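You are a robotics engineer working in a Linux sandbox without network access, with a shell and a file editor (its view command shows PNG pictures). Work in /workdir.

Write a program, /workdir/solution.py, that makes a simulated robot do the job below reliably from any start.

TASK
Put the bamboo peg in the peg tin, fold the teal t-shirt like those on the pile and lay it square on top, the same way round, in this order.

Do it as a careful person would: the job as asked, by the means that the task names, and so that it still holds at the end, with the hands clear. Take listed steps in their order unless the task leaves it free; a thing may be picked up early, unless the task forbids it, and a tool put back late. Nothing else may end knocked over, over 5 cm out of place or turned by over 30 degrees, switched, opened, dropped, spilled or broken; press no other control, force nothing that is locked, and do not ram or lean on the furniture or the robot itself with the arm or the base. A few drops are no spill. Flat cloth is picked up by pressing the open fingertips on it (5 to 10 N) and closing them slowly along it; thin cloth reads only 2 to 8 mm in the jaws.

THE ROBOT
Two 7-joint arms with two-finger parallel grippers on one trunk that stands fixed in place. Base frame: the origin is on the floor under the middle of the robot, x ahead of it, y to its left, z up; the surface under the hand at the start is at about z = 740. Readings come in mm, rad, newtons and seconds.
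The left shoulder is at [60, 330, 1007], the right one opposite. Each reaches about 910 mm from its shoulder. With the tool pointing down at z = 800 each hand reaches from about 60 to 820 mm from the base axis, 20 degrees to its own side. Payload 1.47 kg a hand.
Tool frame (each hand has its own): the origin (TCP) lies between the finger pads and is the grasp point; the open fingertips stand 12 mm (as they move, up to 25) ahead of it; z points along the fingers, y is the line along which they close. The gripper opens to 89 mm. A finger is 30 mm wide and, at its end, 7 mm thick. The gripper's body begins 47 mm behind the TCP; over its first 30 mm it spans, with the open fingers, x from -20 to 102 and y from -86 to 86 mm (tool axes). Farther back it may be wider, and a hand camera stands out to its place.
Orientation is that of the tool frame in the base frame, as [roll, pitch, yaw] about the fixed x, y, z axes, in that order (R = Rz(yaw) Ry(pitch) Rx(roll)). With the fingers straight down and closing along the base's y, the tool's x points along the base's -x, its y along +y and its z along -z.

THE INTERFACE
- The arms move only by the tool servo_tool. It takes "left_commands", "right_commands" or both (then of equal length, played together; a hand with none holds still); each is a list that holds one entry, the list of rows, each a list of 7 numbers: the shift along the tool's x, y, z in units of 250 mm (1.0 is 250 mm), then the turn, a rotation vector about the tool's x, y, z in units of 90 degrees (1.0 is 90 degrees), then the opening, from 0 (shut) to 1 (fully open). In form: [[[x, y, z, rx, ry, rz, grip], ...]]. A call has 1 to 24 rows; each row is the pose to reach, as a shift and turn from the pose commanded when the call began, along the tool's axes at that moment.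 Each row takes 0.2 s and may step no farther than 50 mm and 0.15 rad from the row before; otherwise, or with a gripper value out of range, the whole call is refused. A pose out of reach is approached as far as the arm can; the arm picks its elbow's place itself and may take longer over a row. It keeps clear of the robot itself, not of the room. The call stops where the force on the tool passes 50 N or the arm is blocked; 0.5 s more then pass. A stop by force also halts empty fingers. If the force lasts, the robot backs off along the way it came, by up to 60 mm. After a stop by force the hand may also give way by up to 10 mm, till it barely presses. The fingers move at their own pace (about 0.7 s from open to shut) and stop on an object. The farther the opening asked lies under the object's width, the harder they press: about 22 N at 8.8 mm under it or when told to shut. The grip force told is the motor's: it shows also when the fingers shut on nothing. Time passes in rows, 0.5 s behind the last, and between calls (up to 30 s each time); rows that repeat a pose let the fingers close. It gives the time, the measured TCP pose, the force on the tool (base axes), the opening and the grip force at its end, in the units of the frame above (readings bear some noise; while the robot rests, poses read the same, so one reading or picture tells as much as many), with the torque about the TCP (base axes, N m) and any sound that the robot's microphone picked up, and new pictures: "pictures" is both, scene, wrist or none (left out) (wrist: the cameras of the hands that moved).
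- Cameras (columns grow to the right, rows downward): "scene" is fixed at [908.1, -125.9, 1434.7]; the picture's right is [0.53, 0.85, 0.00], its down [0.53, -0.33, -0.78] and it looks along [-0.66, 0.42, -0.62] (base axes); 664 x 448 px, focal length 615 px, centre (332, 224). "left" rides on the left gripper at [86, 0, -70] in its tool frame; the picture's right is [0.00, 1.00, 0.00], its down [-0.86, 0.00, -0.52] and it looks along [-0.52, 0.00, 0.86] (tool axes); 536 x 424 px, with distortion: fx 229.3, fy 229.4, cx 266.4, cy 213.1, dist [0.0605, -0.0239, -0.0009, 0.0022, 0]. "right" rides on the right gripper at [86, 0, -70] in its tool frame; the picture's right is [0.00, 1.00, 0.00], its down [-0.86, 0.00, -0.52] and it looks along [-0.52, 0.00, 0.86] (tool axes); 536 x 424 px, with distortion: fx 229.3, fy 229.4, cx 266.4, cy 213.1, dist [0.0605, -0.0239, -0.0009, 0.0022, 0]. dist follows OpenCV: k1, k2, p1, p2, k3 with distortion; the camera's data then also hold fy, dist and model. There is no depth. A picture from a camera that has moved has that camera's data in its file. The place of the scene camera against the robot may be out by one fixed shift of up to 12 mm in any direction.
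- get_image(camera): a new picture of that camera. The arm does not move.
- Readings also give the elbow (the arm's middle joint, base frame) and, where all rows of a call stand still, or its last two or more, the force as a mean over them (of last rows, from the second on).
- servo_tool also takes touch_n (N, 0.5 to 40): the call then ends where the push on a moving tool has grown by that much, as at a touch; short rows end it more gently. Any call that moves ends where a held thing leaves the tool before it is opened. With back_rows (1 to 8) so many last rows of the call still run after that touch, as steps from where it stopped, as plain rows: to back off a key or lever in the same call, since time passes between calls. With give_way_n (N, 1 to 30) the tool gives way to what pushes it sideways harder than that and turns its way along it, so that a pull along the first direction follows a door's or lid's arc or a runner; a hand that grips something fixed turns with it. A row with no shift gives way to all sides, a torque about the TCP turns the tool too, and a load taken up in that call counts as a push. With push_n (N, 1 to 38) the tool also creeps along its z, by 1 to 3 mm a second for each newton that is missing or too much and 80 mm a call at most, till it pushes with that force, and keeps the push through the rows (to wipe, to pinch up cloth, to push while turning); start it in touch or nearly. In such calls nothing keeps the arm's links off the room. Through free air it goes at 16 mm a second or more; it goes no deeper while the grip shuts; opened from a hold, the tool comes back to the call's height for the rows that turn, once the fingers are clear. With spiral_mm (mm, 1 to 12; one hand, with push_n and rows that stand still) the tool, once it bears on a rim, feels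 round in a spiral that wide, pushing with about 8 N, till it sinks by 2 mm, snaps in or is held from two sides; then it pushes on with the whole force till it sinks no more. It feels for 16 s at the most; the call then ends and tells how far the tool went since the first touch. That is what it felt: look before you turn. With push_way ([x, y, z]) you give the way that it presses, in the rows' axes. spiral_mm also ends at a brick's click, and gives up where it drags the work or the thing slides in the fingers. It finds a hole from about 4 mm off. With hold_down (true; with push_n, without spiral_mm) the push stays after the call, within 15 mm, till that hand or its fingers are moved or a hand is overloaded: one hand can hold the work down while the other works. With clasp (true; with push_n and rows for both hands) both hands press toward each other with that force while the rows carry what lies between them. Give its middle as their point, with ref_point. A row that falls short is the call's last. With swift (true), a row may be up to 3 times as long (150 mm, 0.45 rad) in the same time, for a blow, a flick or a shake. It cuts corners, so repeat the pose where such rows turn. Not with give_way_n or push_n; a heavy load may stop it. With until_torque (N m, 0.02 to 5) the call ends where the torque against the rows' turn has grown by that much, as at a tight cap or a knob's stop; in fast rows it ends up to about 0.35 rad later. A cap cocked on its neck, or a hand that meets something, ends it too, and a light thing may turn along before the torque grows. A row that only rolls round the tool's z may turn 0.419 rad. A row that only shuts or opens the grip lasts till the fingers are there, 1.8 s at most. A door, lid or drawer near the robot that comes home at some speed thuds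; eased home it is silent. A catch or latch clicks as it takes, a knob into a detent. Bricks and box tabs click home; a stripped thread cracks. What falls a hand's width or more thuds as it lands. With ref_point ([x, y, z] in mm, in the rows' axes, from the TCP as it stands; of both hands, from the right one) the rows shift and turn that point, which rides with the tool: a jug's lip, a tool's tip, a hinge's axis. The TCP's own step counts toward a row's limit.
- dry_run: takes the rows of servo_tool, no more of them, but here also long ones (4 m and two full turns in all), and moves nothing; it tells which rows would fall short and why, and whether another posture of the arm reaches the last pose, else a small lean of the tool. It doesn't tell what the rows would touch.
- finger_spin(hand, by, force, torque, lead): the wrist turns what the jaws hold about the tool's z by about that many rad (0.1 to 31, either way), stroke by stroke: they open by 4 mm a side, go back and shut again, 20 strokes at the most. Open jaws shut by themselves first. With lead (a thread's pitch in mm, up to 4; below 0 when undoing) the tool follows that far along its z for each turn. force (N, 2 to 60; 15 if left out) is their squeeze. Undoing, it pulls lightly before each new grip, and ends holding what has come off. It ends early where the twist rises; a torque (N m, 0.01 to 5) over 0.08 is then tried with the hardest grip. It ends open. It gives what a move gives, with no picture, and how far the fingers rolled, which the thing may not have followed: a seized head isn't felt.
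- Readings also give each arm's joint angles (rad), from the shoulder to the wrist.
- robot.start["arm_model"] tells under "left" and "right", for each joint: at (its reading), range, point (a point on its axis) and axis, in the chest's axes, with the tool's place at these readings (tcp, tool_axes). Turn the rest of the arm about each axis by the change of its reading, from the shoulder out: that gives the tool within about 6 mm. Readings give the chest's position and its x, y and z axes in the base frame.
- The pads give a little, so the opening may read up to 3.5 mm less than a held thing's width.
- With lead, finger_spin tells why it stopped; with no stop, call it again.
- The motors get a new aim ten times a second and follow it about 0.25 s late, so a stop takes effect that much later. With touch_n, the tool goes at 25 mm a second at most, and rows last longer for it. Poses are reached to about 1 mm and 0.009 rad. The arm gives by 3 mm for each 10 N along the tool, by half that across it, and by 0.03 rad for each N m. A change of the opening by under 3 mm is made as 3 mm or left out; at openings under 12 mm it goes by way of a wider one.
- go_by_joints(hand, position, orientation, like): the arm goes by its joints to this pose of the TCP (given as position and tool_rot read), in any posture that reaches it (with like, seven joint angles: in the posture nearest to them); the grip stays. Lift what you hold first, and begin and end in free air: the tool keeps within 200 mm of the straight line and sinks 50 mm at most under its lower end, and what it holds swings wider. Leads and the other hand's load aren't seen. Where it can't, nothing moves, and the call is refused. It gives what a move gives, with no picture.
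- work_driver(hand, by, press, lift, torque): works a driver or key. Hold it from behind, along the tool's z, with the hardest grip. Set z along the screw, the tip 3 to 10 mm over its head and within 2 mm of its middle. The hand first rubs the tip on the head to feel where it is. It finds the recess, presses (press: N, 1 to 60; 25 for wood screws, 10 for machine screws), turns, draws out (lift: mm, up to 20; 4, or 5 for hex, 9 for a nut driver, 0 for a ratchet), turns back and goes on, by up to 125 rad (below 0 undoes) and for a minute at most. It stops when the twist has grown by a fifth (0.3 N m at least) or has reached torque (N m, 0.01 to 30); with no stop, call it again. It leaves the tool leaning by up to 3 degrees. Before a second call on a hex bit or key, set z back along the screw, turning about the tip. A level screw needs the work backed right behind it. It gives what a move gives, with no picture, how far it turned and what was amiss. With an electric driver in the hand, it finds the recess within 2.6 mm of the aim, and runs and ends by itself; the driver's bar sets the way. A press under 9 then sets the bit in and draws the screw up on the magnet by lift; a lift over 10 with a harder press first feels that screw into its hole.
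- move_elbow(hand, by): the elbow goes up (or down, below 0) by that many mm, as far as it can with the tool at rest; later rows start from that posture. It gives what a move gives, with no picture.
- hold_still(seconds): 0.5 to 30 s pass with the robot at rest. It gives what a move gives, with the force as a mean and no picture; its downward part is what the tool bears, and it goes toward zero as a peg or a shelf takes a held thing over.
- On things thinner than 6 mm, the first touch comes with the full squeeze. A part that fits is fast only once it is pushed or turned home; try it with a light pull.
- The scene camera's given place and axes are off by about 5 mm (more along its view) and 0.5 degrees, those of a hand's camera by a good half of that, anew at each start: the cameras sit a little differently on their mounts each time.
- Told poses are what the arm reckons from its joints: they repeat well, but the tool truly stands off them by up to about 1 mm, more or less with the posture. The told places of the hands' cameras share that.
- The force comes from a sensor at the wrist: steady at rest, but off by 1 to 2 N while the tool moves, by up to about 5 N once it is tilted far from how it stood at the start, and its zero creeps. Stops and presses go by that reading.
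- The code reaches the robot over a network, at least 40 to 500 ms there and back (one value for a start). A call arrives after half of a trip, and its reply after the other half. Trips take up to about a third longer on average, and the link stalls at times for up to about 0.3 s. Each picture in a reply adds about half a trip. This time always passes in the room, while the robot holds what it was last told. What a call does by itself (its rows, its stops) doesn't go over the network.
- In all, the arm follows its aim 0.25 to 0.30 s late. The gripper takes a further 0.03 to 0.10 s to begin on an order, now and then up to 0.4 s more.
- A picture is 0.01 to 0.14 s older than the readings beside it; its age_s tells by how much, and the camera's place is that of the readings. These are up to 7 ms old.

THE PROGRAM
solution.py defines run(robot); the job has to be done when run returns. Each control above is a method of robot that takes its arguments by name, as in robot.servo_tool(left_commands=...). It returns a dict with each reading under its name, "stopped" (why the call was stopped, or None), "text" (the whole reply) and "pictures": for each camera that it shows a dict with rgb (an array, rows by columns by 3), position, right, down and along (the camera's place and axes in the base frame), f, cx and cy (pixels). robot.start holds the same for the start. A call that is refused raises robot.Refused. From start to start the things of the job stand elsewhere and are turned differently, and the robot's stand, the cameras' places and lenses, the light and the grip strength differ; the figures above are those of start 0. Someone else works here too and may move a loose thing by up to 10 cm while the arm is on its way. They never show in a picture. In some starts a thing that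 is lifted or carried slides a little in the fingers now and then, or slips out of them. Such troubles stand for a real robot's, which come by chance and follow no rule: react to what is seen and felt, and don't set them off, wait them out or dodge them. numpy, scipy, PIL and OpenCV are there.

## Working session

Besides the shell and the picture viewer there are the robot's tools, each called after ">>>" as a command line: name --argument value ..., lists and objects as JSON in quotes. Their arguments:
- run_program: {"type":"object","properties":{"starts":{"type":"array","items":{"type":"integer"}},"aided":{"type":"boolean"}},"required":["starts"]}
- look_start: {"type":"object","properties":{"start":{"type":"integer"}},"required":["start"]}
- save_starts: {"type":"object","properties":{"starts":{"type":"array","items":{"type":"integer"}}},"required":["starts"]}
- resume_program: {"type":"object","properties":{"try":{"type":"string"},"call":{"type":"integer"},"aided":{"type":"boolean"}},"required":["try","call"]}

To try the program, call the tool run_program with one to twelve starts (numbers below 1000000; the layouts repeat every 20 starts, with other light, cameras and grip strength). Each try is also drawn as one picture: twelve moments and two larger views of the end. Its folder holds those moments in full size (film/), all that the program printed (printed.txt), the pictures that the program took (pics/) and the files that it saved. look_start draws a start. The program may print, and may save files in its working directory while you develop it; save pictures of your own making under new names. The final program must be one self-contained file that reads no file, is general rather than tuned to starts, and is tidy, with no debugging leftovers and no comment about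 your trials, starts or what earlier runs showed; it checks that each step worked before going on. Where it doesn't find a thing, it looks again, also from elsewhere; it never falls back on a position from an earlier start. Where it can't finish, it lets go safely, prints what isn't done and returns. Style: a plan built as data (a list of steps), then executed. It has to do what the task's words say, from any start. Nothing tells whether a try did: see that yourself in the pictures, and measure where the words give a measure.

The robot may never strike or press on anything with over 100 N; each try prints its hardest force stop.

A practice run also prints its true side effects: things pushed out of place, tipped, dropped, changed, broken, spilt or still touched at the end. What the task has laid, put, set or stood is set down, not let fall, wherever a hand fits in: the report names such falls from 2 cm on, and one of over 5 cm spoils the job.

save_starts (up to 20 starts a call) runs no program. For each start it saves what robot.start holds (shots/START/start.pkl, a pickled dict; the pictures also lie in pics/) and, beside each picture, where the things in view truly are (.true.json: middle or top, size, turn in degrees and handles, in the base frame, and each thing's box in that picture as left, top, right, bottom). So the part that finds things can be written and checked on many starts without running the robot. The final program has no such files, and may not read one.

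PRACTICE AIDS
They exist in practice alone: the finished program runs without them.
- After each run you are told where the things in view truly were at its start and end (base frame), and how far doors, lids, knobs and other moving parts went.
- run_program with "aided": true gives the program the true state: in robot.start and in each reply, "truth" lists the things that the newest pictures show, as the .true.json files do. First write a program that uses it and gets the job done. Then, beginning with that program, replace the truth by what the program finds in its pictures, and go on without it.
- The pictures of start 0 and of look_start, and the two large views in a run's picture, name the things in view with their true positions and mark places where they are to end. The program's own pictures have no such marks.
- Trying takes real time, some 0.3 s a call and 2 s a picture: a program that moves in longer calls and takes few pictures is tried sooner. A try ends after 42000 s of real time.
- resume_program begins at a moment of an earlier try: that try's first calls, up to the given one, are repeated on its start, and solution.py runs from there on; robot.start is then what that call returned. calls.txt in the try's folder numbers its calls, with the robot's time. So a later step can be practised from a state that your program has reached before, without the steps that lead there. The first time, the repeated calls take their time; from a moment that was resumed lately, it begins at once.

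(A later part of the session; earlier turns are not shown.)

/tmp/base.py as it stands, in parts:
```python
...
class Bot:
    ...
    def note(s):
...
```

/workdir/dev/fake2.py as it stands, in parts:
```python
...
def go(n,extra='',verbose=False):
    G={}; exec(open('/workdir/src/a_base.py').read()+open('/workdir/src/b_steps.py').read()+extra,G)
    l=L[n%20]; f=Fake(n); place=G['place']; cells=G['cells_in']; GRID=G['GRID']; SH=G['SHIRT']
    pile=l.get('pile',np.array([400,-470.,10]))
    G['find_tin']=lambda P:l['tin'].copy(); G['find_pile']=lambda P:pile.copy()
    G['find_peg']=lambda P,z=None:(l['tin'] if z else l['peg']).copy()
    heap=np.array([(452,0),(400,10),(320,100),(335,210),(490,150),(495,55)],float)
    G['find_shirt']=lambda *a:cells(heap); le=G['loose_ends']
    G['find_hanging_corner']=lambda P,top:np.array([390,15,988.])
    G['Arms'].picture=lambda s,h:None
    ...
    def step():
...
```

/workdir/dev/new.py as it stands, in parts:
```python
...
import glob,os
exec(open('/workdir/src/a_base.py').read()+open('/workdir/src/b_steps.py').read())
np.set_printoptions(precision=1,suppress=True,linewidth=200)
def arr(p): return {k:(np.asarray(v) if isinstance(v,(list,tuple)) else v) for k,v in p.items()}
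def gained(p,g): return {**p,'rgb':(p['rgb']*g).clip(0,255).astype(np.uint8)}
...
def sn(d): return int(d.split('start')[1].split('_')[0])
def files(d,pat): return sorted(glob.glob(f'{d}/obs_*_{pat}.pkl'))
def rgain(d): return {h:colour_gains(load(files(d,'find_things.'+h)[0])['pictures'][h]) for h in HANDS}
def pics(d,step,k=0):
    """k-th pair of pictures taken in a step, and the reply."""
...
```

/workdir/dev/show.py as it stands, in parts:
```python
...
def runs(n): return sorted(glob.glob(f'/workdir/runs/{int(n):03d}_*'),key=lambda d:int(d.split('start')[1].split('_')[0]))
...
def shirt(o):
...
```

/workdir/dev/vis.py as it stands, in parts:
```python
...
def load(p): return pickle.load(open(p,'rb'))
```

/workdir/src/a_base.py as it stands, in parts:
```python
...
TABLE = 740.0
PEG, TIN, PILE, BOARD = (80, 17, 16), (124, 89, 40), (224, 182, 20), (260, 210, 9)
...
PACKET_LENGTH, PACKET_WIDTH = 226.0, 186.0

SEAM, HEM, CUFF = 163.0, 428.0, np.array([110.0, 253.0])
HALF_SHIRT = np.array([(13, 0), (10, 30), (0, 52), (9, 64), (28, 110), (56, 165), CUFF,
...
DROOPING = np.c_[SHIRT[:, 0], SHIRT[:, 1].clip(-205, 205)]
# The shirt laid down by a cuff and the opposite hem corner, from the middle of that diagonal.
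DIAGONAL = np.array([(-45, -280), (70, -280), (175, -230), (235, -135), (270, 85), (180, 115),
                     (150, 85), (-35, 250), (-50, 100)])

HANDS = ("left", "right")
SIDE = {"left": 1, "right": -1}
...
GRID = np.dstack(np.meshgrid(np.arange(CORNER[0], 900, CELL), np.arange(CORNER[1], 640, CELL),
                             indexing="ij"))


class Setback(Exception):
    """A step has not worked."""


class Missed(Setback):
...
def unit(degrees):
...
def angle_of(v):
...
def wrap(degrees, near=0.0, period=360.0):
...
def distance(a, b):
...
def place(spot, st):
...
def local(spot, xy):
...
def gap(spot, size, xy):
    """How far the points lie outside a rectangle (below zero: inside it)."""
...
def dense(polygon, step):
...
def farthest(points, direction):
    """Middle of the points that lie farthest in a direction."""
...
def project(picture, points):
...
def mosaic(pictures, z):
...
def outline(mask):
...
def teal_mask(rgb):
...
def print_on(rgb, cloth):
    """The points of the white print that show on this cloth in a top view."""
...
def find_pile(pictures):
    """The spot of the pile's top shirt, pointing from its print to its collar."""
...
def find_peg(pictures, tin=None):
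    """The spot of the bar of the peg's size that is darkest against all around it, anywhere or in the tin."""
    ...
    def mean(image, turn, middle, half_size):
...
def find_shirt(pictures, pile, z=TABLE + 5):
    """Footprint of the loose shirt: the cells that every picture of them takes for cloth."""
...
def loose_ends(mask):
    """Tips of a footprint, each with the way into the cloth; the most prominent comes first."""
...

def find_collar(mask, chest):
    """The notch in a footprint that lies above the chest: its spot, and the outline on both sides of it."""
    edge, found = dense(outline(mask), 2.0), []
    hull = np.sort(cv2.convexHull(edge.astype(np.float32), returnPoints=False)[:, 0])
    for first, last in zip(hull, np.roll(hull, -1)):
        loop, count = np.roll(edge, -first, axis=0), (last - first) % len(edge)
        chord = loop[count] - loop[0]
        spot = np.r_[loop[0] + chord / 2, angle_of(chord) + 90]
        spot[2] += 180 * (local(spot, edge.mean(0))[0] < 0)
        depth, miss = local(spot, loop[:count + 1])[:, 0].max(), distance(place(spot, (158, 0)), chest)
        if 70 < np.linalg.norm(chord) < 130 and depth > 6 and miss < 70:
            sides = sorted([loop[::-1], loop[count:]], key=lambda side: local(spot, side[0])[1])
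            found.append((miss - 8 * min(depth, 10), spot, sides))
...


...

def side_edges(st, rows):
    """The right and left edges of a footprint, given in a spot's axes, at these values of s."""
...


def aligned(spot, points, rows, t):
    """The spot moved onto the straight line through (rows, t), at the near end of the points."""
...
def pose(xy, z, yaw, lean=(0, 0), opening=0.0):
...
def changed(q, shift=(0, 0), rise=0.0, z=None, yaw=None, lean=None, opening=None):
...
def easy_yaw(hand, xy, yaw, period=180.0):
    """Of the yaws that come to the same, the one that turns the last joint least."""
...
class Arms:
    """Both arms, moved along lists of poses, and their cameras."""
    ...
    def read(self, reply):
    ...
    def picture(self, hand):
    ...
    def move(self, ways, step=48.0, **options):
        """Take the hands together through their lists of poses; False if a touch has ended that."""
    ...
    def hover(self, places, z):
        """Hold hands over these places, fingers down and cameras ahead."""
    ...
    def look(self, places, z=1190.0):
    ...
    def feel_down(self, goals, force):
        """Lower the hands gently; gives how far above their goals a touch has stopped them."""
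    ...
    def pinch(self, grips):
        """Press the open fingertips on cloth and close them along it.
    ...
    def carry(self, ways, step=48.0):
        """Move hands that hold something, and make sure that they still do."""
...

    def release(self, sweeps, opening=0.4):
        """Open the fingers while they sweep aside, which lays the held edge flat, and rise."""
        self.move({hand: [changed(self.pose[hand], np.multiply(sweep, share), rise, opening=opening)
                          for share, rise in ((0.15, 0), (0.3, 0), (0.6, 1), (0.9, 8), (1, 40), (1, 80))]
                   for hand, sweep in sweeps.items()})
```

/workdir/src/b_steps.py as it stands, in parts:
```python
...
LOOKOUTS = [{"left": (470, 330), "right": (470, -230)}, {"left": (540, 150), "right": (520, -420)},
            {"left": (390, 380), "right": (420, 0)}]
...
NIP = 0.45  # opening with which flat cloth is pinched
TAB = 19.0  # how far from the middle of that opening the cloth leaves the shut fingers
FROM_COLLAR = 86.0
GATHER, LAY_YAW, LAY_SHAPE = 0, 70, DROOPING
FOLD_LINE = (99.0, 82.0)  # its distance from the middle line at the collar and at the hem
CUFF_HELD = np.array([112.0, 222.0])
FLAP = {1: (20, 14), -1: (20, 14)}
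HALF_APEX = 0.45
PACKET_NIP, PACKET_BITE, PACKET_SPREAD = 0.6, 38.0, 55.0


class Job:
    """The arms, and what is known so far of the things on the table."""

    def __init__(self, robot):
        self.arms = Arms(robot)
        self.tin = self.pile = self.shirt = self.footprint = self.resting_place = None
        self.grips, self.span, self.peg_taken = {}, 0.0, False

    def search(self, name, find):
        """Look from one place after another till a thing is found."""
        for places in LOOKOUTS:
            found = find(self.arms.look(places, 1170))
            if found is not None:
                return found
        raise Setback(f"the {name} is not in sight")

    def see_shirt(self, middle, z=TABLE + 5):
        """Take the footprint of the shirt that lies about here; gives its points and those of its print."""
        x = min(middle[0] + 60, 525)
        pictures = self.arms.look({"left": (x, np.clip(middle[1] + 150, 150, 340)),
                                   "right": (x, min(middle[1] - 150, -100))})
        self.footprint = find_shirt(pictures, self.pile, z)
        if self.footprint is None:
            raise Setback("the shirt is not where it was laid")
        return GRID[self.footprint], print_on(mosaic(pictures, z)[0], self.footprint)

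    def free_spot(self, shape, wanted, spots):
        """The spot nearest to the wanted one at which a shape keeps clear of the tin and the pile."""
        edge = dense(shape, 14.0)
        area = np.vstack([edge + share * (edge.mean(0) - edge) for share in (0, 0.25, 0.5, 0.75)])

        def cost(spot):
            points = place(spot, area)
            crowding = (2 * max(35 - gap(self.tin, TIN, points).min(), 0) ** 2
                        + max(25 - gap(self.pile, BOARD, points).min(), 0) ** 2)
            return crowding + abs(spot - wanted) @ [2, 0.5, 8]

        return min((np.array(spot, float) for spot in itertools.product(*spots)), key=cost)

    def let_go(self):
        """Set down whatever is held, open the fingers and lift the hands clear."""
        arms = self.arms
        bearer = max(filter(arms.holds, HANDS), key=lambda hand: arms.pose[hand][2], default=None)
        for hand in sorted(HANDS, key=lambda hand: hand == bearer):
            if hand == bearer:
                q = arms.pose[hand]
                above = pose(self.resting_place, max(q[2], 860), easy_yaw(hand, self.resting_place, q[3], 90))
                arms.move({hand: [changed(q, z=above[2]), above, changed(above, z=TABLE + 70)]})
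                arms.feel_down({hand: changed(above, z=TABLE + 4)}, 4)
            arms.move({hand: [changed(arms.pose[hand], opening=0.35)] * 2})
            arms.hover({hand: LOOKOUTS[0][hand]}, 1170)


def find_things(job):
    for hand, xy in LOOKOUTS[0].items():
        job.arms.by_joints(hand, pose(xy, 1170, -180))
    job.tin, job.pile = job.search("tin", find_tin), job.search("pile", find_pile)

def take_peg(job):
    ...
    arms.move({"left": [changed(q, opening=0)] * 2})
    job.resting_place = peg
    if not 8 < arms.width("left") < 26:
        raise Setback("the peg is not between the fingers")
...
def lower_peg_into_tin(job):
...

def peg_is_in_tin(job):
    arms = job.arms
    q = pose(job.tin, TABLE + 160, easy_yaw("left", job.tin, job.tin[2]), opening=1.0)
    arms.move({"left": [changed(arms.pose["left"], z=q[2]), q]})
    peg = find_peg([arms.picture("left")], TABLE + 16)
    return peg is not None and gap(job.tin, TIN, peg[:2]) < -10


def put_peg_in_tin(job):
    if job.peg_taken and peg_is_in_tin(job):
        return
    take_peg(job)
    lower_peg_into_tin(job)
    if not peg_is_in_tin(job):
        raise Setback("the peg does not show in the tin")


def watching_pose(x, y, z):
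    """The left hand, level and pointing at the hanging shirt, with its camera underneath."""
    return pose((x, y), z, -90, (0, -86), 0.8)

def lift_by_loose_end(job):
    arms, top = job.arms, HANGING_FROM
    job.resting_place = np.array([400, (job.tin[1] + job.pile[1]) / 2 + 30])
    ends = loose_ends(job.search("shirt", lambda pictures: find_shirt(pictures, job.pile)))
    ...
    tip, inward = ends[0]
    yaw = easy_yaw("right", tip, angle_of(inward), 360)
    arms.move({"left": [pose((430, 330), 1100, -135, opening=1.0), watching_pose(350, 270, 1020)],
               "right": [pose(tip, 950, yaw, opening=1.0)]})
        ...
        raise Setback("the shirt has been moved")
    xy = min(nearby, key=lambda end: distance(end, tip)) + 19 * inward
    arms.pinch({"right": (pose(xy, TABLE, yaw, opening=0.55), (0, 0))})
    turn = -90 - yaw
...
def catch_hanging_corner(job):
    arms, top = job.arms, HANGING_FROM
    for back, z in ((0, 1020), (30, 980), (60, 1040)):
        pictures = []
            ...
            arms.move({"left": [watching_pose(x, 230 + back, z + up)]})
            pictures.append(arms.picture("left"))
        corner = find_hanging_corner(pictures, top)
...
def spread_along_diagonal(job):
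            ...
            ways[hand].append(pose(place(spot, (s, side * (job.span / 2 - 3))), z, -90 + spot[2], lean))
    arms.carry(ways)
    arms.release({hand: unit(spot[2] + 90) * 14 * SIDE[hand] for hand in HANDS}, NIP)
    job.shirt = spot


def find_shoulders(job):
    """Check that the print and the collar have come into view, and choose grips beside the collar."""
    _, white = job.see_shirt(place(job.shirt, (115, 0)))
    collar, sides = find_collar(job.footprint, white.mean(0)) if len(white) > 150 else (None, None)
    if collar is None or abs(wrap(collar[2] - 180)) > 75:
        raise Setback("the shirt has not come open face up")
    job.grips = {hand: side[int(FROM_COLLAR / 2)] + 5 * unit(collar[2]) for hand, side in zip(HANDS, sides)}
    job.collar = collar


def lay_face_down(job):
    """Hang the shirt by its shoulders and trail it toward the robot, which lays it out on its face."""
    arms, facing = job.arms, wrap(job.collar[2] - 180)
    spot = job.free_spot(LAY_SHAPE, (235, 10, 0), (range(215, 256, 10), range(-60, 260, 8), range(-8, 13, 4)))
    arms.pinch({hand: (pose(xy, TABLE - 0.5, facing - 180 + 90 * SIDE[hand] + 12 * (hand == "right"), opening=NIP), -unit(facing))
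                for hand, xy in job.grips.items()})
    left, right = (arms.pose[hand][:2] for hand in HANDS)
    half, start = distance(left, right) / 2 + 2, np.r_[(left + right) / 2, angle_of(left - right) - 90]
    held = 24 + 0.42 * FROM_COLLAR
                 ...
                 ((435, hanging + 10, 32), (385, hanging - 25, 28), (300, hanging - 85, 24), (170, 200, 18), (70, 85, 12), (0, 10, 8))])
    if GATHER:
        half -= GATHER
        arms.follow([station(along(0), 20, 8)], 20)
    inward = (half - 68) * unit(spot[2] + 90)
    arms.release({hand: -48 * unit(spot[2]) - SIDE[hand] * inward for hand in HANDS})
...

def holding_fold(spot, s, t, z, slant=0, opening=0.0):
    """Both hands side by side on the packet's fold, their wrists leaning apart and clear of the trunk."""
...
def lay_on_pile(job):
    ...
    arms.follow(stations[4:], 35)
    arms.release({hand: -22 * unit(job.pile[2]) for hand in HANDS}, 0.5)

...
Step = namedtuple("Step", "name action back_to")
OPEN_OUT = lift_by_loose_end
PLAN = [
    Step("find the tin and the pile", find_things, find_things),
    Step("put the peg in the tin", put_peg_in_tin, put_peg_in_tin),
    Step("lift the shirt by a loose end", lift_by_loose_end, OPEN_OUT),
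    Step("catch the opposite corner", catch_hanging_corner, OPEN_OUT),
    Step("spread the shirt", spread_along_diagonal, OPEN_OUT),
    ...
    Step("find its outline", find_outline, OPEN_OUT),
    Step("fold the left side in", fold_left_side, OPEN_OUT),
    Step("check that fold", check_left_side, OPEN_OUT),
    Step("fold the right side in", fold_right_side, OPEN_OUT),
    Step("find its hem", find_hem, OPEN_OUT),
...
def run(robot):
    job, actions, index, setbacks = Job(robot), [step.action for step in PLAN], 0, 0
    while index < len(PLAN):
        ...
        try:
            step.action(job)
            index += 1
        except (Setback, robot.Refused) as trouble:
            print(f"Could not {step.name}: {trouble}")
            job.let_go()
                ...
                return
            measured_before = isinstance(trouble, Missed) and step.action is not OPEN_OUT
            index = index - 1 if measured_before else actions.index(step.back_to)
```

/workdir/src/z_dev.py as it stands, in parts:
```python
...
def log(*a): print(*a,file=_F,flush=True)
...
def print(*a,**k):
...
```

```bash
cd /workdir; python3 - <<'E'
s=open('src/a_base.py').read()
i=s.index('def find_collar'); j=s.index('def side_edges')
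s=s[:i]+'''def notches(mask):
    """The notches of a footprint that could be the collar: spot, depth, and the outline on both sides."""
    edge, found = dense(outline(mask), 2.0), []
    hull = np.sort(cv2.convexHull(edge.astype(np.float32), returnPoints=False)[:, 0])
    for first, last in zip(hull, np.roll(hull, -1)):
        loop, count = np.roll(edge, -first, axis=0), (last - first) % len(edge)
        chord = loop[count] - loop[0]
        spot = np.r_[loop[0] + chord / 2, angle_of(chord) + 90]
        spot[2] += 180 * (local(spot, edge.mean(0))[0] < 0)
        depth = local(spot, loop[:count + 1])[:, 0].max()
        if 60 < np.linalg.norm(chord) < 130 and depth > 5:
            sides = sorted([loop[::-1], loop[count:]], key=lambda side: local(spot, side[0])[1])
            found.append(Notch(spot, depth, sides))
    return found


def collar_above(mask, chest):
    """The notch of a footprint that lies above this point of the chest."""
    def miss(notch):
        return distance(place(notch.spot, (158, 0)), chest)

    return min((n for n in notches(mask) if miss(n) < 70), key=lambda n: miss(n) - 8 * min(n.depth, 10), default=None)


def collar_near(mask, spot):
    """The middle of the notch of a footprint that lies about at this spot."""
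    near = [n.spot[:2] for n in notches(mask) if distance(n.spot, spot) < 35 and abs(wrap(n.spot[2] - spot[2])) < 25]
    return min(near, key=lambda xy: distance(xy, spot), default=None)


def fold_edge(picture, spot, s, side):
    """How far from the middle line the cloth ends on one side, just beyond this value of s."""
    st = np.dstack(np.meshgrid(s + np.arange(5, 60, 5), side * np.arange(170), indexing="ij"))
    u, v = project(picture, np.dstack([place(spot, st), np.full(st.shape[:2], TABLE + 10)]))
    cloth = ndimage.map_coordinates(ndimage.binary_opening(teal_mask(picture["rgb"]), iterations=2), [v, u], order=0)
    return np.median((cloth * abs(st[..., 1])).max(1))


'''+s[j:]
s=s.replace('''class Setback(Exception):''','''Notch = namedtuple("Notch", "spot depth sides")


class Setback(Exception):''').replace('''indexing="ij"))


Notch''','''indexing="ij"))

Notch''')
i=s.index('SEAM, HEM, CUFF'); j=s.index('# The shirt laid down by a cuff')
s=s[:i]+'''HEM = 428.0
HALF_SHIRT = np.array([(13, 0), (0, 52), (28, 110), (60, 165), (112, 205), (170, 192), (195, 152),
                       (HEM, 155), (HEM, 0)])
SHIRT = np.vstack([HALF_SHIRT, HALF_SHIRT[-2:0:-1] * [1, -1]])
'''+s[j:]
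s=s.replace('''DIAGONAL = np.array([(-45, -280), (70, -280), (175, -230), (235, -135), (270, 85), (180, 115),
                     (150, 85), (-35, 250), (-50, 100)])''','''DIAGONAL = np.array([(-45, -275), (110, -290), (175, -230), (235, -135), (270, 85), (180, 115),
                     (150, 85), (-35, 225), (-50, 100)])''')
s=s.replace('''    def release(self, sweeps, opening=0.4):
        """Open the fingers while they sweep aside, which lays the held edge flat, and rise."""
        self.move({hand: [changed(self.pose[hand], np.multiply(sweep, share), rise, opening=opening)
''','''    def release(self, sweeps, opening=0.4, climb=0.0):
        """Open the fingers while they sweep aside, which lays the held edge flat, and rise."""
        self.move({hand: [changed(self.pose[hand], np.multiply(sweep, share), rise + climb * share, opening=opening)
''')
open('src/a_base.py','w').write(s)
E
cat > /tmp/a.py <<'E'
exec(open('dev/new.py').read())
import re
def logged(d,name,k=0): return np.array(re.findall(r'-?\d+\.?\d*',[l for l in open(d+'/log.txt') if name+' [' in l][k].split(name)[1]),float)
for d in runs(15)+runs(16):
    o,P=pics(d,'find_outline')
    if not P: continue
    L=[l for l in open(d+'/log.txt') if '  spot' in l]; sp=np.array(re.findall(r'-?\d+\.?\d*',L[1].split(']')[0]),float); pile=logged(d,'find_pile')
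    m=find_shirt(P,pile); c=collar_near(m,sp); N=local(sp,shirt(o)['neck'][:2])
    print(sn(d),'N',N.round(),'found',None if c is None else local(sp,c).round(),end=' ')
    if c is None: print([(local(sp,n.spot[:2]).round().tolist(),round(n.depth)) for n in notches(m)],end=' ')
    if '016' in d:
      for st,nxt,hand,side in (('fold_left_side','check_left_side','right',1),('fold_right_side','find_hem','left',-1)):
        F=files(d,st+'.carry')
        if not F: continue
        o=load(F[-1]); p=gained(arr(o['pictures'][hand]),rgain(d)[hand]); h=local(sp,o[hand+'_position'][:2])
        e=fold_edge(p,sp,h[0],side); o2,P2=pics(d,nxt); E=side_edges(local(sp,GRID[find_shirt(P2,pile,748)]),h[0]+np.array([10,30,50]))[int(side>0)].mean()
        print('|',st[5:9],'hand',h.round(),'held',e,'after',abs(E).round(),end=' ')
    print()
E
python3 /tmp/a.py 2>&1 | tail -30
```

```text
Traceback (most recent call last):
  File "/tmp/a.py", line 1, in <module>
    exec(open('dev/new.py').read())
    ~~~~^^^^^^^^^^^^^^^^^^^^^^^^^^^
  File "<string>", line 4, in <module>
  File "<string>", line 616, in <module>
NameError: name 'DROOPING' is not defined
```

```bash
cd /workdir; python3 - <<'E'
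s=open('src/b_steps.py').read()
def between(a,b,new):
    global s
    i=s.index(a); j=s.index(b,i); s=s[:i]+new+s[j:]
between('FROM_COLLAR = 86.0','class Job:','''FROM_COLLAR = 86.0
CUFF_S = 115.0
FOLD_LINE = (104.0, 86.0)  # its distance from the middle line at the collar and at the hem
HALF_LINE = 214.0
PACKET_NIP, PACKET_BITE, PACKET_SPREAD = 0.6, 38.0, 55.0
FIRST, FLAP, SLEEVE, HALF, LAST_SWEEP = -1, (44, 15), (40, 18, 30), (45, 22), (22, 0)


''')
between('    def __init__(self, robot):','    def search','''    def __init__(self, robot):
        self.arms = Arms(robot)
        self.tin = self.pile = self.shirt = None  # spots
        self.footprint = self.points = self.grips = self.fold = None
        self.span = self.length = 0.0
        self.peg_taken = False
        self.way_down = []  # the way along which a held thing is set down
        self.handle, self.by_corner = None, True  # where to take the shirt up anew, and whether that is a corner
        self.misses = self.bad_spreads = 0

''')
between('    def see_shirt','    def free_spot','''    def see_shirt(self, middle, z=TABLE + 5):
        """Take the footprint of the shirt that lies about here; gives the points of its print."""
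        x = min(middle[0] + 60, 525)
        pictures = self.arms.look({"left": (x, np.clip(middle[1] + 150, 150, 340)),
                                   "right": (x, min(middle[1] - 150, -100))})
        self.footprint = find_shirt(pictures, self.pile, z)
        if self.footprint is None:
            raise Setback("the shirt is not where it was laid")
        self.points = GRID[self.footprint]
        return print_on(mosaic(pictures, z)[0], self.footprint)

    def crowding(self, points, room):
        """By how much these points lack room beside the tin and beside the pile."""
        return np.maximum(room - np.array([gap(self.tin, TIN, points).min(), gap(self.pile, BOARD, points).min()]), 0)

''')
between('''        def cost(spot):
            points''','def find_things','''        def cost(spot):
            return self.crowding(place(spot, area), (25, 32)) ** 2 @ [1, 1.5] + abs(spot - wanted) @ [2, 0.5, 8]

        return min((np.array(spot, float) for spot in itertools.product(*spots)), key=cost)

    def with_room(self, xy, inward):
        """A grip, moved inward as far as it takes to leave the fingers room."""
        steps = (xy + way * inward for way in range(8 * self.misses, 100, 2))
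        return next((p for p in steps if not self.crowding(p, 34).any()), xy)

    def let_go(self):
        """Set down whatever is held, open the fingers and lift the hands clear."""
        arms = self.arms
        bearer = next(filter(arms.holds, HANDS), None)
        for hand in sorted(HANDS, key=lambda hand: hand == bearer):
            if hand == bearer:
                q, self.handle = arms.pose[hand], self.way_down[-1][:2]
                way = [pose(p, p[2], easy_yaw(hand, p, q[3], 90)) for p in self.way_down]
                arms.move({hand: [changed(q, z=max(q[2], 860))] + way})
                arms.feel_down({hand: changed(way[-1], z=TABLE + 4)}, 4)
            arms.move({hand: [changed(arms.pose[hand], opening=0.35)] * 2})
            arms.hover({hand: LOOKOUTS[0][hand]}, 1170)


''')
s=s.replace("    job.resting_place = peg\n","    job.way_down = [(*peg[:2], z) for z in (860, TABLE + 70)]\n")
between('def peg_is_in_tin','def watching_pose','''def peg_is_in_tin(job):
    arms = job.arms
    q = pose(job.tin, TABLE + 160, easy_yaw("left", job.tin, job.tin[2]), opening=1.0)
    arms.move({"left": [changed(arms.pose["left"], z=q[2]), q]})
    if find_peg([arms.picture("left")], job.tin) is not None:
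        return True
    peg = job.search("peg", find_peg)
    return gap(job.tin, TIN, peg[:2]) < 0


def put_peg_in_tin(job):
    if not (job.peg_taken and peg_is_in_tin(job)):
        take_peg(job)
        lower_peg_into_tin(job)
        if not peg_is_in_tin(job):
            raise Setback("the peg does not show in the tin")
    job.handle = None


''')
between('    job.resting_place = np.array([400','    yaw = easy_yaw("right", tip','''    y = (job.tin[1] + job.pile[1]) / 2 + 40
    job.way_down = [(590, y, 1250), (640, y, 1150), (560, y, 1000), (310, y, TABLE + 50)]
    ends = loose_ends(job.search("shirt", lambda pictures: find_shirt(pictures, job.pile)))
    if not ends:
        raise Setback("the shirt shows no end to take")
    tip, inward = ends[0] if job.handle is None else min(ends, key=lambda end: distance(end[0], job.handle))
''')
s=s.replace('watching_pose(350, 270, 1020)','watching_pose(350, 240, 1020)')
s=s.replace('''    xy = min(nearby, key=lambda end: distance(end, tip)) + 19 * inward
''','''    xy = job.with_room(min(nearby, key=lambda end: distance(end, tip)) + 19 * inward, inward)
''')
between('    for back, z in ((0, 1020)','            pictures.append','''    for z in (1020, 1100, 990):
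        pictures = []
        for x, up in ((335, 0), (510, 0), (425, -40)):
            arms.move({"left": [watching_pose(x, 208, z + up)]})
''')
between('''    arms.carry(ways)
    arms.release({hand: unit(spot[2] + 90) * 14''','def lay_face_down','''    arms.carry(ways)
    if not job.by_corner:
        job.by_corner = True
        raise Setback("it has yet to be taken by two corners")
    job.shirt, job.handle = spot, arms.pose["right"][:2]
    arms.release({hand: unit(spot[2] + 90) * 14 * SIDE[hand] for hand in HANDS}, NIP)


def find_shoulders(job):
    """Check that the print and the collar have come into view, and choose grips beside the collar."""
    white = job.see_shirt(place(job.shirt, (115, 0)))
    collar = collar_above(job.footprint, white.mean(0)) if len(white) > 150 else None
    if collar is None or abs(wrap(collar.spot[2] - 180)) > 75:
        job.bad_spreads += 1
        job.by_corner = job.bad_spreads % 2 == 1
        raise Setback("the shirt has not come open face up")
    down = unit(collar.spot[2])
    job.grips = {hand: job.with_room(side[int(FROM_COLLAR / 2)] + 5 * down, down) for hand, side in zip(HANDS, collar.sides)}
    job.facing = wrap(collar.spot[2] - 180)


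''')
s=s.replace("arms, facing = job.arms, wrap(job.collar[2] - 180)","arms, facing = job.arms, job.facing").replace("LAY_SHAPE, (235","SHIRT, (235").replace("LAY_YAW","70")
s=s.replace("self.span = self.length = 0.0","self.span = self.length = self.facing = 0.0")
s=s.replace('''    left, right = (arms.pose[hand][:2] for hand in HANDS)
    half,''','''    job.by_corner = False
    left, right = (arms.pose[hand][:2] for hand in HANDS)
    half,''')
between('    if GATHER:','    inward = (half','')
between('''    job.shirt = spot


def find_outline''','def holding_fold','''    job.shirt, job.handle, job.by_corner = spot, place(spot, (CUFF_S, -205)), True


def find_outline(job):
    """Check that the shirt lies flat on its face, and take its middle line."""
    white = job.see_shirt(place(job.shirt, (215, 0)))
    neck = collar_near(job.footprint, job.shirt)
    if neck is None or len(white) > 100:
        raise Setback("the shirt does not lie open on its face")
    right, left = side_edges(local(job.shirt, job.points), np.linspace(260, 370, 8))
    job.shirt = np.r_[neck, angle_of(place(job.shirt, (315, np.mean(left + right) / 2)) - neck)]
    st = local(job.shirt, job.points)
    corners = np.array([farthest(st * [1, side], unit(45)) for side in SIDE.values()])
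    note("outline", np.mean(left - right), corners.ravel())
    if np.mean(left - right) < 278 or (corners < (385, 130)).any():
        raise Setback("the shirt does not lie smooth")


def fold_side(job, side):
    """Fold one side onto the back: its own hand takes the hem corner, the other hand the sleeve."""
    arms, spot, outward = job.arms, job.shirt, side * unit(job.shirt[2] + 90)
    hem_hand, sleeve_hand = HANDS[::side]
    st = local(spot, job.points) * [1, side]
    corner, cuff = farthest(st, unit(45)) - [16, 4], farthest(st[abs(st[:, 0] - CUFF_S) < 20], unit(90)) - [0, 8]
    grips, arcs = {}, {}
    for hand, at, end, ahead, last in ((sleeve_hand, cuff, CUFF_S, 22, SLEEVE[1 if side == FIRST else 2]),
                                       (hem_hand, corner, corner[0], 0, FLAP[1])):
        xy, clearance = job.with_room(place(spot, at * [1, side]), -outward), ahead / 4.5
        grips[hand] = pose(xy, TABLE - 0.5 + clearance, spot[2] - 180, ahead * unit(spot[2]), NIP), -outward
        line = np.interp(end, (0, HEM), FOLD_LINE)
        radius, arcs[hand] = side * local(spot, xy)[1] - TAB - line, []
        for turn in np.linspace(24, 180, 11):
            out, up = unit(turn)
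            share = (1 - out) / 2
            height = (5 + clearance) * (1 - share) + last * share + (radius + 8) * up
            arcs[hand].append(pose(place(spot, (at[0] + (end - at[0]) * share, side * (line + radius * out))), TABLE + height,
                                   spot[2] - 180, ahead * (1 - share) * unit(spot[2]) + (ahead * up / 2 + 12 * share) * outward))
    for hand, grip in grips.items():
        arms.pinch({hand: grip})
    job.handle, job.by_corner = place(spot, (HEM, 155)), False
    arms.carry(arcs)
    for _ in range(3):
        q = arms.pose[sleeve_hand]
        excess = fold_edge(arms.picture(sleeve_hand), spot, CUFF_S, side) - PACKET_WIDTH / 2 - 3
        pull = min(1.8 * excess, 40, side * local(spot, q[:2])[1] + 45)
        note("held", side, local(spot, q[:2]), excess, pull)
        if pull < 6:
            break
        arms.carry({sleeve_hand: [changed(q, -pull / 2 * outward, 10), changed(q, -pull * outward)]}, 14)
    arms.release({hem_hand: -FLAP[0] * outward, sleeve_hand: -SLEEVE[0] * outward}, 0.3)


def fold_first_side(job):
    fold_side(job, FIRST)


def check_first_side(job):
    """Check that the fold has stayed, and follow the collar if it has slid."""
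    job.see_shirt(place(job.shirt, (215, 0)))
    neck = collar_near(job.footprint, job.shirt)
    if neck is not None:
        job.shirt = np.r_[neck, angle_of(place(job.shirt, (HEM, 0)) - neck)]
    edge = side_edges(local(job.shirt, job.points) * [1, FIRST], np.linspace(60, 380, 24))[1]
    if edge.max() > PACKET_WIDTH / 2 + 45:
        raise Setback("the side has not stayed folded")


def fold_second_side(job):
    fold_side(job, -FIRST)


def find_hem(job):
    """Check that the shirt is now a straight strip, and choose grips on its hem."""
    job.see_shirt(place(job.shirt, (215, 0)), TABLE + 8)
    neck, st = collar_near(job.footprint, job.shirt), local(job.shirt, job.points)
    rows = np.linspace(st[:, 0].min() + 45, st[:, 0].max() - 35, 24)
    right, left = side_edges(st, rows)
    job.shirt = aligned(job.shirt, job.points, rows[:14], (left + right)[:14] / 2)
    note("strip", None if neck is None else local(job.shirt, neck))
    if np.max(left - right) > PACKET_WIDTH + 70:
        raise Setback("the sides are not folded in evenly")
    st = local(job.shirt, job.points)
    middle = side_edges(st, rows[-2:]).mean()
    job.grips = {hand: farthest(st[abs(st[:, 1] - middle - PACKET_SPREAD * side) < 10], unit(0)) for hand, side in SIDE.items()}


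def fold_in_half(job):
    arms, spot = job.arms, job.shirt
    along, across = unit(spot[2]), unit(spot[2] + 90)
    grips, arcs = {}, {}
    for hand, side in SIDE.items():
        (end, t), yaw, lean = job.grips[hand], spot[2] - 180 + 80 * side, -10 * side * across
        grips[hand] = pose(job.with_room(place(spot, (end - 8, t)), -along), TABLE + 2, yaw, lean, 0.5), -along
        radius, arcs[hand] = local(spot, grips[hand][0][:2])[0] - 21 - HALF_LINE, []
        for turn in np.linspace(15, 180, 12):
            out, up = unit(turn)
            share = (1 - out) / 2
            xy = place(spot, (HALF_LINE + radius * out, t + (PACKET_SPREAD * side - t) * share))
            arcs[hand].append(pose(xy, TABLE + 4 + (HALF[1] - 4) * share + 0.9 * radius * up, yaw, lean + 6 * share * along))
    arms.pinch(grips)
    job.handle = place(spot, (HALF_LINE, PACKET_WIDTH / 2))
    arms.carry(arcs)
    arms.release({hand: -HALF[0] * along for hand in HANDS}, 0.3)


def find_packet(job):
    """Check the size of the packet, find the middle of its fold and see once more where the pile is."""
    job.see_shirt(place(job.shirt, (150, 0)), TABLE + 12)
    st = local(job.shirt, job.points)
    near, far = np.clip(st[:, 0].min(), 0, 12), np.percentile(st[:, 0], 99)
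    right, left = side_edges(st, np.linspace(near + 40, far - 20, 24))
    job.fold, job.length = np.array([far, np.mean((left + right)[-6:]) / 2]), far - near
    note("packet", st[:, 0].min(), far)
    if abs(job.length - HALF_LINE) > 50:
        raise Setback("the packet is not of the pile's size")
    pile = find_pile(job.arms.look({"right": job.pile[:2] + [20, 0]}, 1080))
    job.pile = job.search("pile", find_pile) if pile is None else pile


''')
s=s.replace("    arms.release({hand: -22 * unit(job.pile[2]) for hand in HANDS}, 0.5)","    arms.release({hand: -LAST_SWEEP[0] * unit(job.pile[2]) for hand in HANDS}, 0.5, LAST_SWEEP[1])")
s=s.replace('''    Step("fold the left side in", fold_left_side, OPEN_OUT),
    Step("check that fold", check_left_side, OPEN_OUT),
    Step("fold the right side in", fold_right_side, OPEN_OUT),''','''    Step("fold one side in", fold_first_side, OPEN_OUT),
    Step("check that fold", check_first_side, OPEN_OUT),
    Step("fold the other side in", fold_second_side, OPEN_OUT),''')
s=s.replace('''            measured_before = isinstance(trouble, Missed) and step.action is not OPEN_OUT
            index = index - 1 if measured_before else actions.index(step.back_to)''','''            missed = isinstance(trouble, Missed)
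            job.misses, retrying = (job.misses + 1) * missed, index
            index = index - 1 if missed and step.action is not OPEN_OUT else actions.index(step.back_to)''')
s=s.replace('''            step.action(job)
            index += 1
''','''            step.action(job)
            job.misses *= index < retrying
            index += 1
''').replace("job, actions, index, setbacks = Job(robot), [step.action for step in PLAN], 0, 0","job, actions, index, retrying, setbacks = Job(robot), [step.action for step in PLAN], 0, 0, 0")
s=s.replace("class Job:","def note(*values):\n    pass\n\n\nclass Job:")
open('src/b_steps.py','w').write(s)
E
python3 /tmp/a.py 2>&1 | tail -30
```

```text
400 N [46. -6.] found None [] 
403 N [13. -9.] found [ 6. -5.] 
404 N [  7. -15.] found [ -1. -10.] 
405 N [21. -4.] found [10. -3.] 
409 N [10.  1.] found [7. 7.] 
411 N [-4. -5.] found [-12.   4.] 
413 N [ 87. -18.] found [20. 12.] 
416 N [ 5. -7.] found [-6. -3.] 
417 N [4. 3.] found [-5.  2.] 
418 N [ 7. -4.] found [-1. -6.] 
419 N [ 6. -1.] found [-2.  5.] 
500 N [10. -4.] found [ 5. -1.] | left hand [118. -32.] held 87.0 after 91.0 | righ hand [117.  32.] held 85.0 after 85.0 
504 N [10. -8.] found [  1. -21.] | left hand [115. -42.] held 76.0 after 82.0 
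505 N [ 22. -12.] found [ 11. -10.] | left hand [127. -26.] held 116.0 after 110.0 | righ hand [117.  38.] held 91.0 after 73.0 
509 N [14. -1.] found [10. -2.] | left hand [151. -64.] held 89.0 after 81.0 | righ hand [129.  -3.] held 165.0 after 117.0 
510 N [ 59. -15.] found [12. 13.] | left hand [107. -45.] held 77.0 after 75.0 | righ hand [95. 19.] held 110.0 after 95.0 
511 N [ 23. -12.] found [  8. -14.] | left hand [152. -71.] held 67.0 after 72.0 | righ hand [124. -16.] held 98.0 after 98.0 
516 N [91. -3.] found None [] 
517 N [83. -2.] found [ 16. -19.] 
518 N [16. -3.] found [0. 4.] | left hand [147. -86.] held 68.0 after 64.0 | righ hand [126. -25.] held 169.0 after 129.0 
519 N [  7. -12.] found [-12. -19.] | left hand [102. -51.] held 69.0 after 69.0 | righ hand [99. 17.] held 119.0 after 107.0 
```

```bash
cd /workdir; ls; ls src dev runs | head -120; wc -l src/*.py dev/*.py
```

```text
dev
lst.py
mont.py
pics
runs
shots
solution.py
src
start0
v
dev:
D.npy
c1.py
common.py
e1.py
e2.py
e3.py
e4.py
e5.py
e6.py
fake.py
fake2.py
h1.py
kin.py
layouts.py
lib0.py
lib1.py
new.py
pre.py
see.py
show.py
things.py
vis.py

runs:
002_start4
003_start11
003_start4
003_start5
003_start9
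004_start25
004_start29
004_start45
004_start49
004_start5
004_start65
004_start69
004_start85
004_start89
004_start9
005_start16
005_start19
005_start2
005_start22
005_start24
005_start25
005_start29
005_start36
005_start39
005_start4
005_start5
005_start9
006_start100
006_start101
006_start102
006_start103
006_start104
006_start105
006_start106
006_start107
006_start108
006_start109
007_start120
007_start121
007_start122
007_start123
007_start124
007_start125
007_start126
007_start127
007_start128
007_start129
007_start136
007_start140
008_start200
008_start201
008_start205
008_start209
008_start216
008_start220
008_start225
008_start229
008_start236
008_start240
008_start245
008_start249
009_start300
009_start301
009_start304
009_start305
009_start309
009_start310
009_start313
009_start315
009_start316
009_start317
009_start319
009_start320
010_start317
011_start320
012_start0
013_start3
014_start0
014_start20
014_start40
014_start60
015_start400
015_start403
015_start404
015_start405
015_start409
015_start410
015_start411
015_start413
015_start416
015_start417
015_start418
015_start419
016_start500
016_start503
   607 src/a_base.py
   460 src/b_steps.py
  1087 src/sol009.py
    26 src/t_dry.py
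     9 src/v009.py
     9 src/v014.py
    14 src/v016.py
    74 src/z_dev.py
    31 dev/c1.py
    98 dev/common.py
    16 dev/e1.py
    43 dev/e2.py
   103 dev/e3.py
    38 dev/e4.py
    71 dev/e5.py
   126 dev/e6.py
    61 dev/fake.py
    47 dev/fake2.py
    17 dev/h1.py
    31 dev/kin.py
    16 dev/layouts.py
    82 dev/lib0.py
   110 dev/lib1.py
    68 dev/new.py
     7 dev/pre.py
   117 dev/see.py
    55 dev/show.py
    94 dev/things.py
    26 dev/vis.py
  3543 total
```

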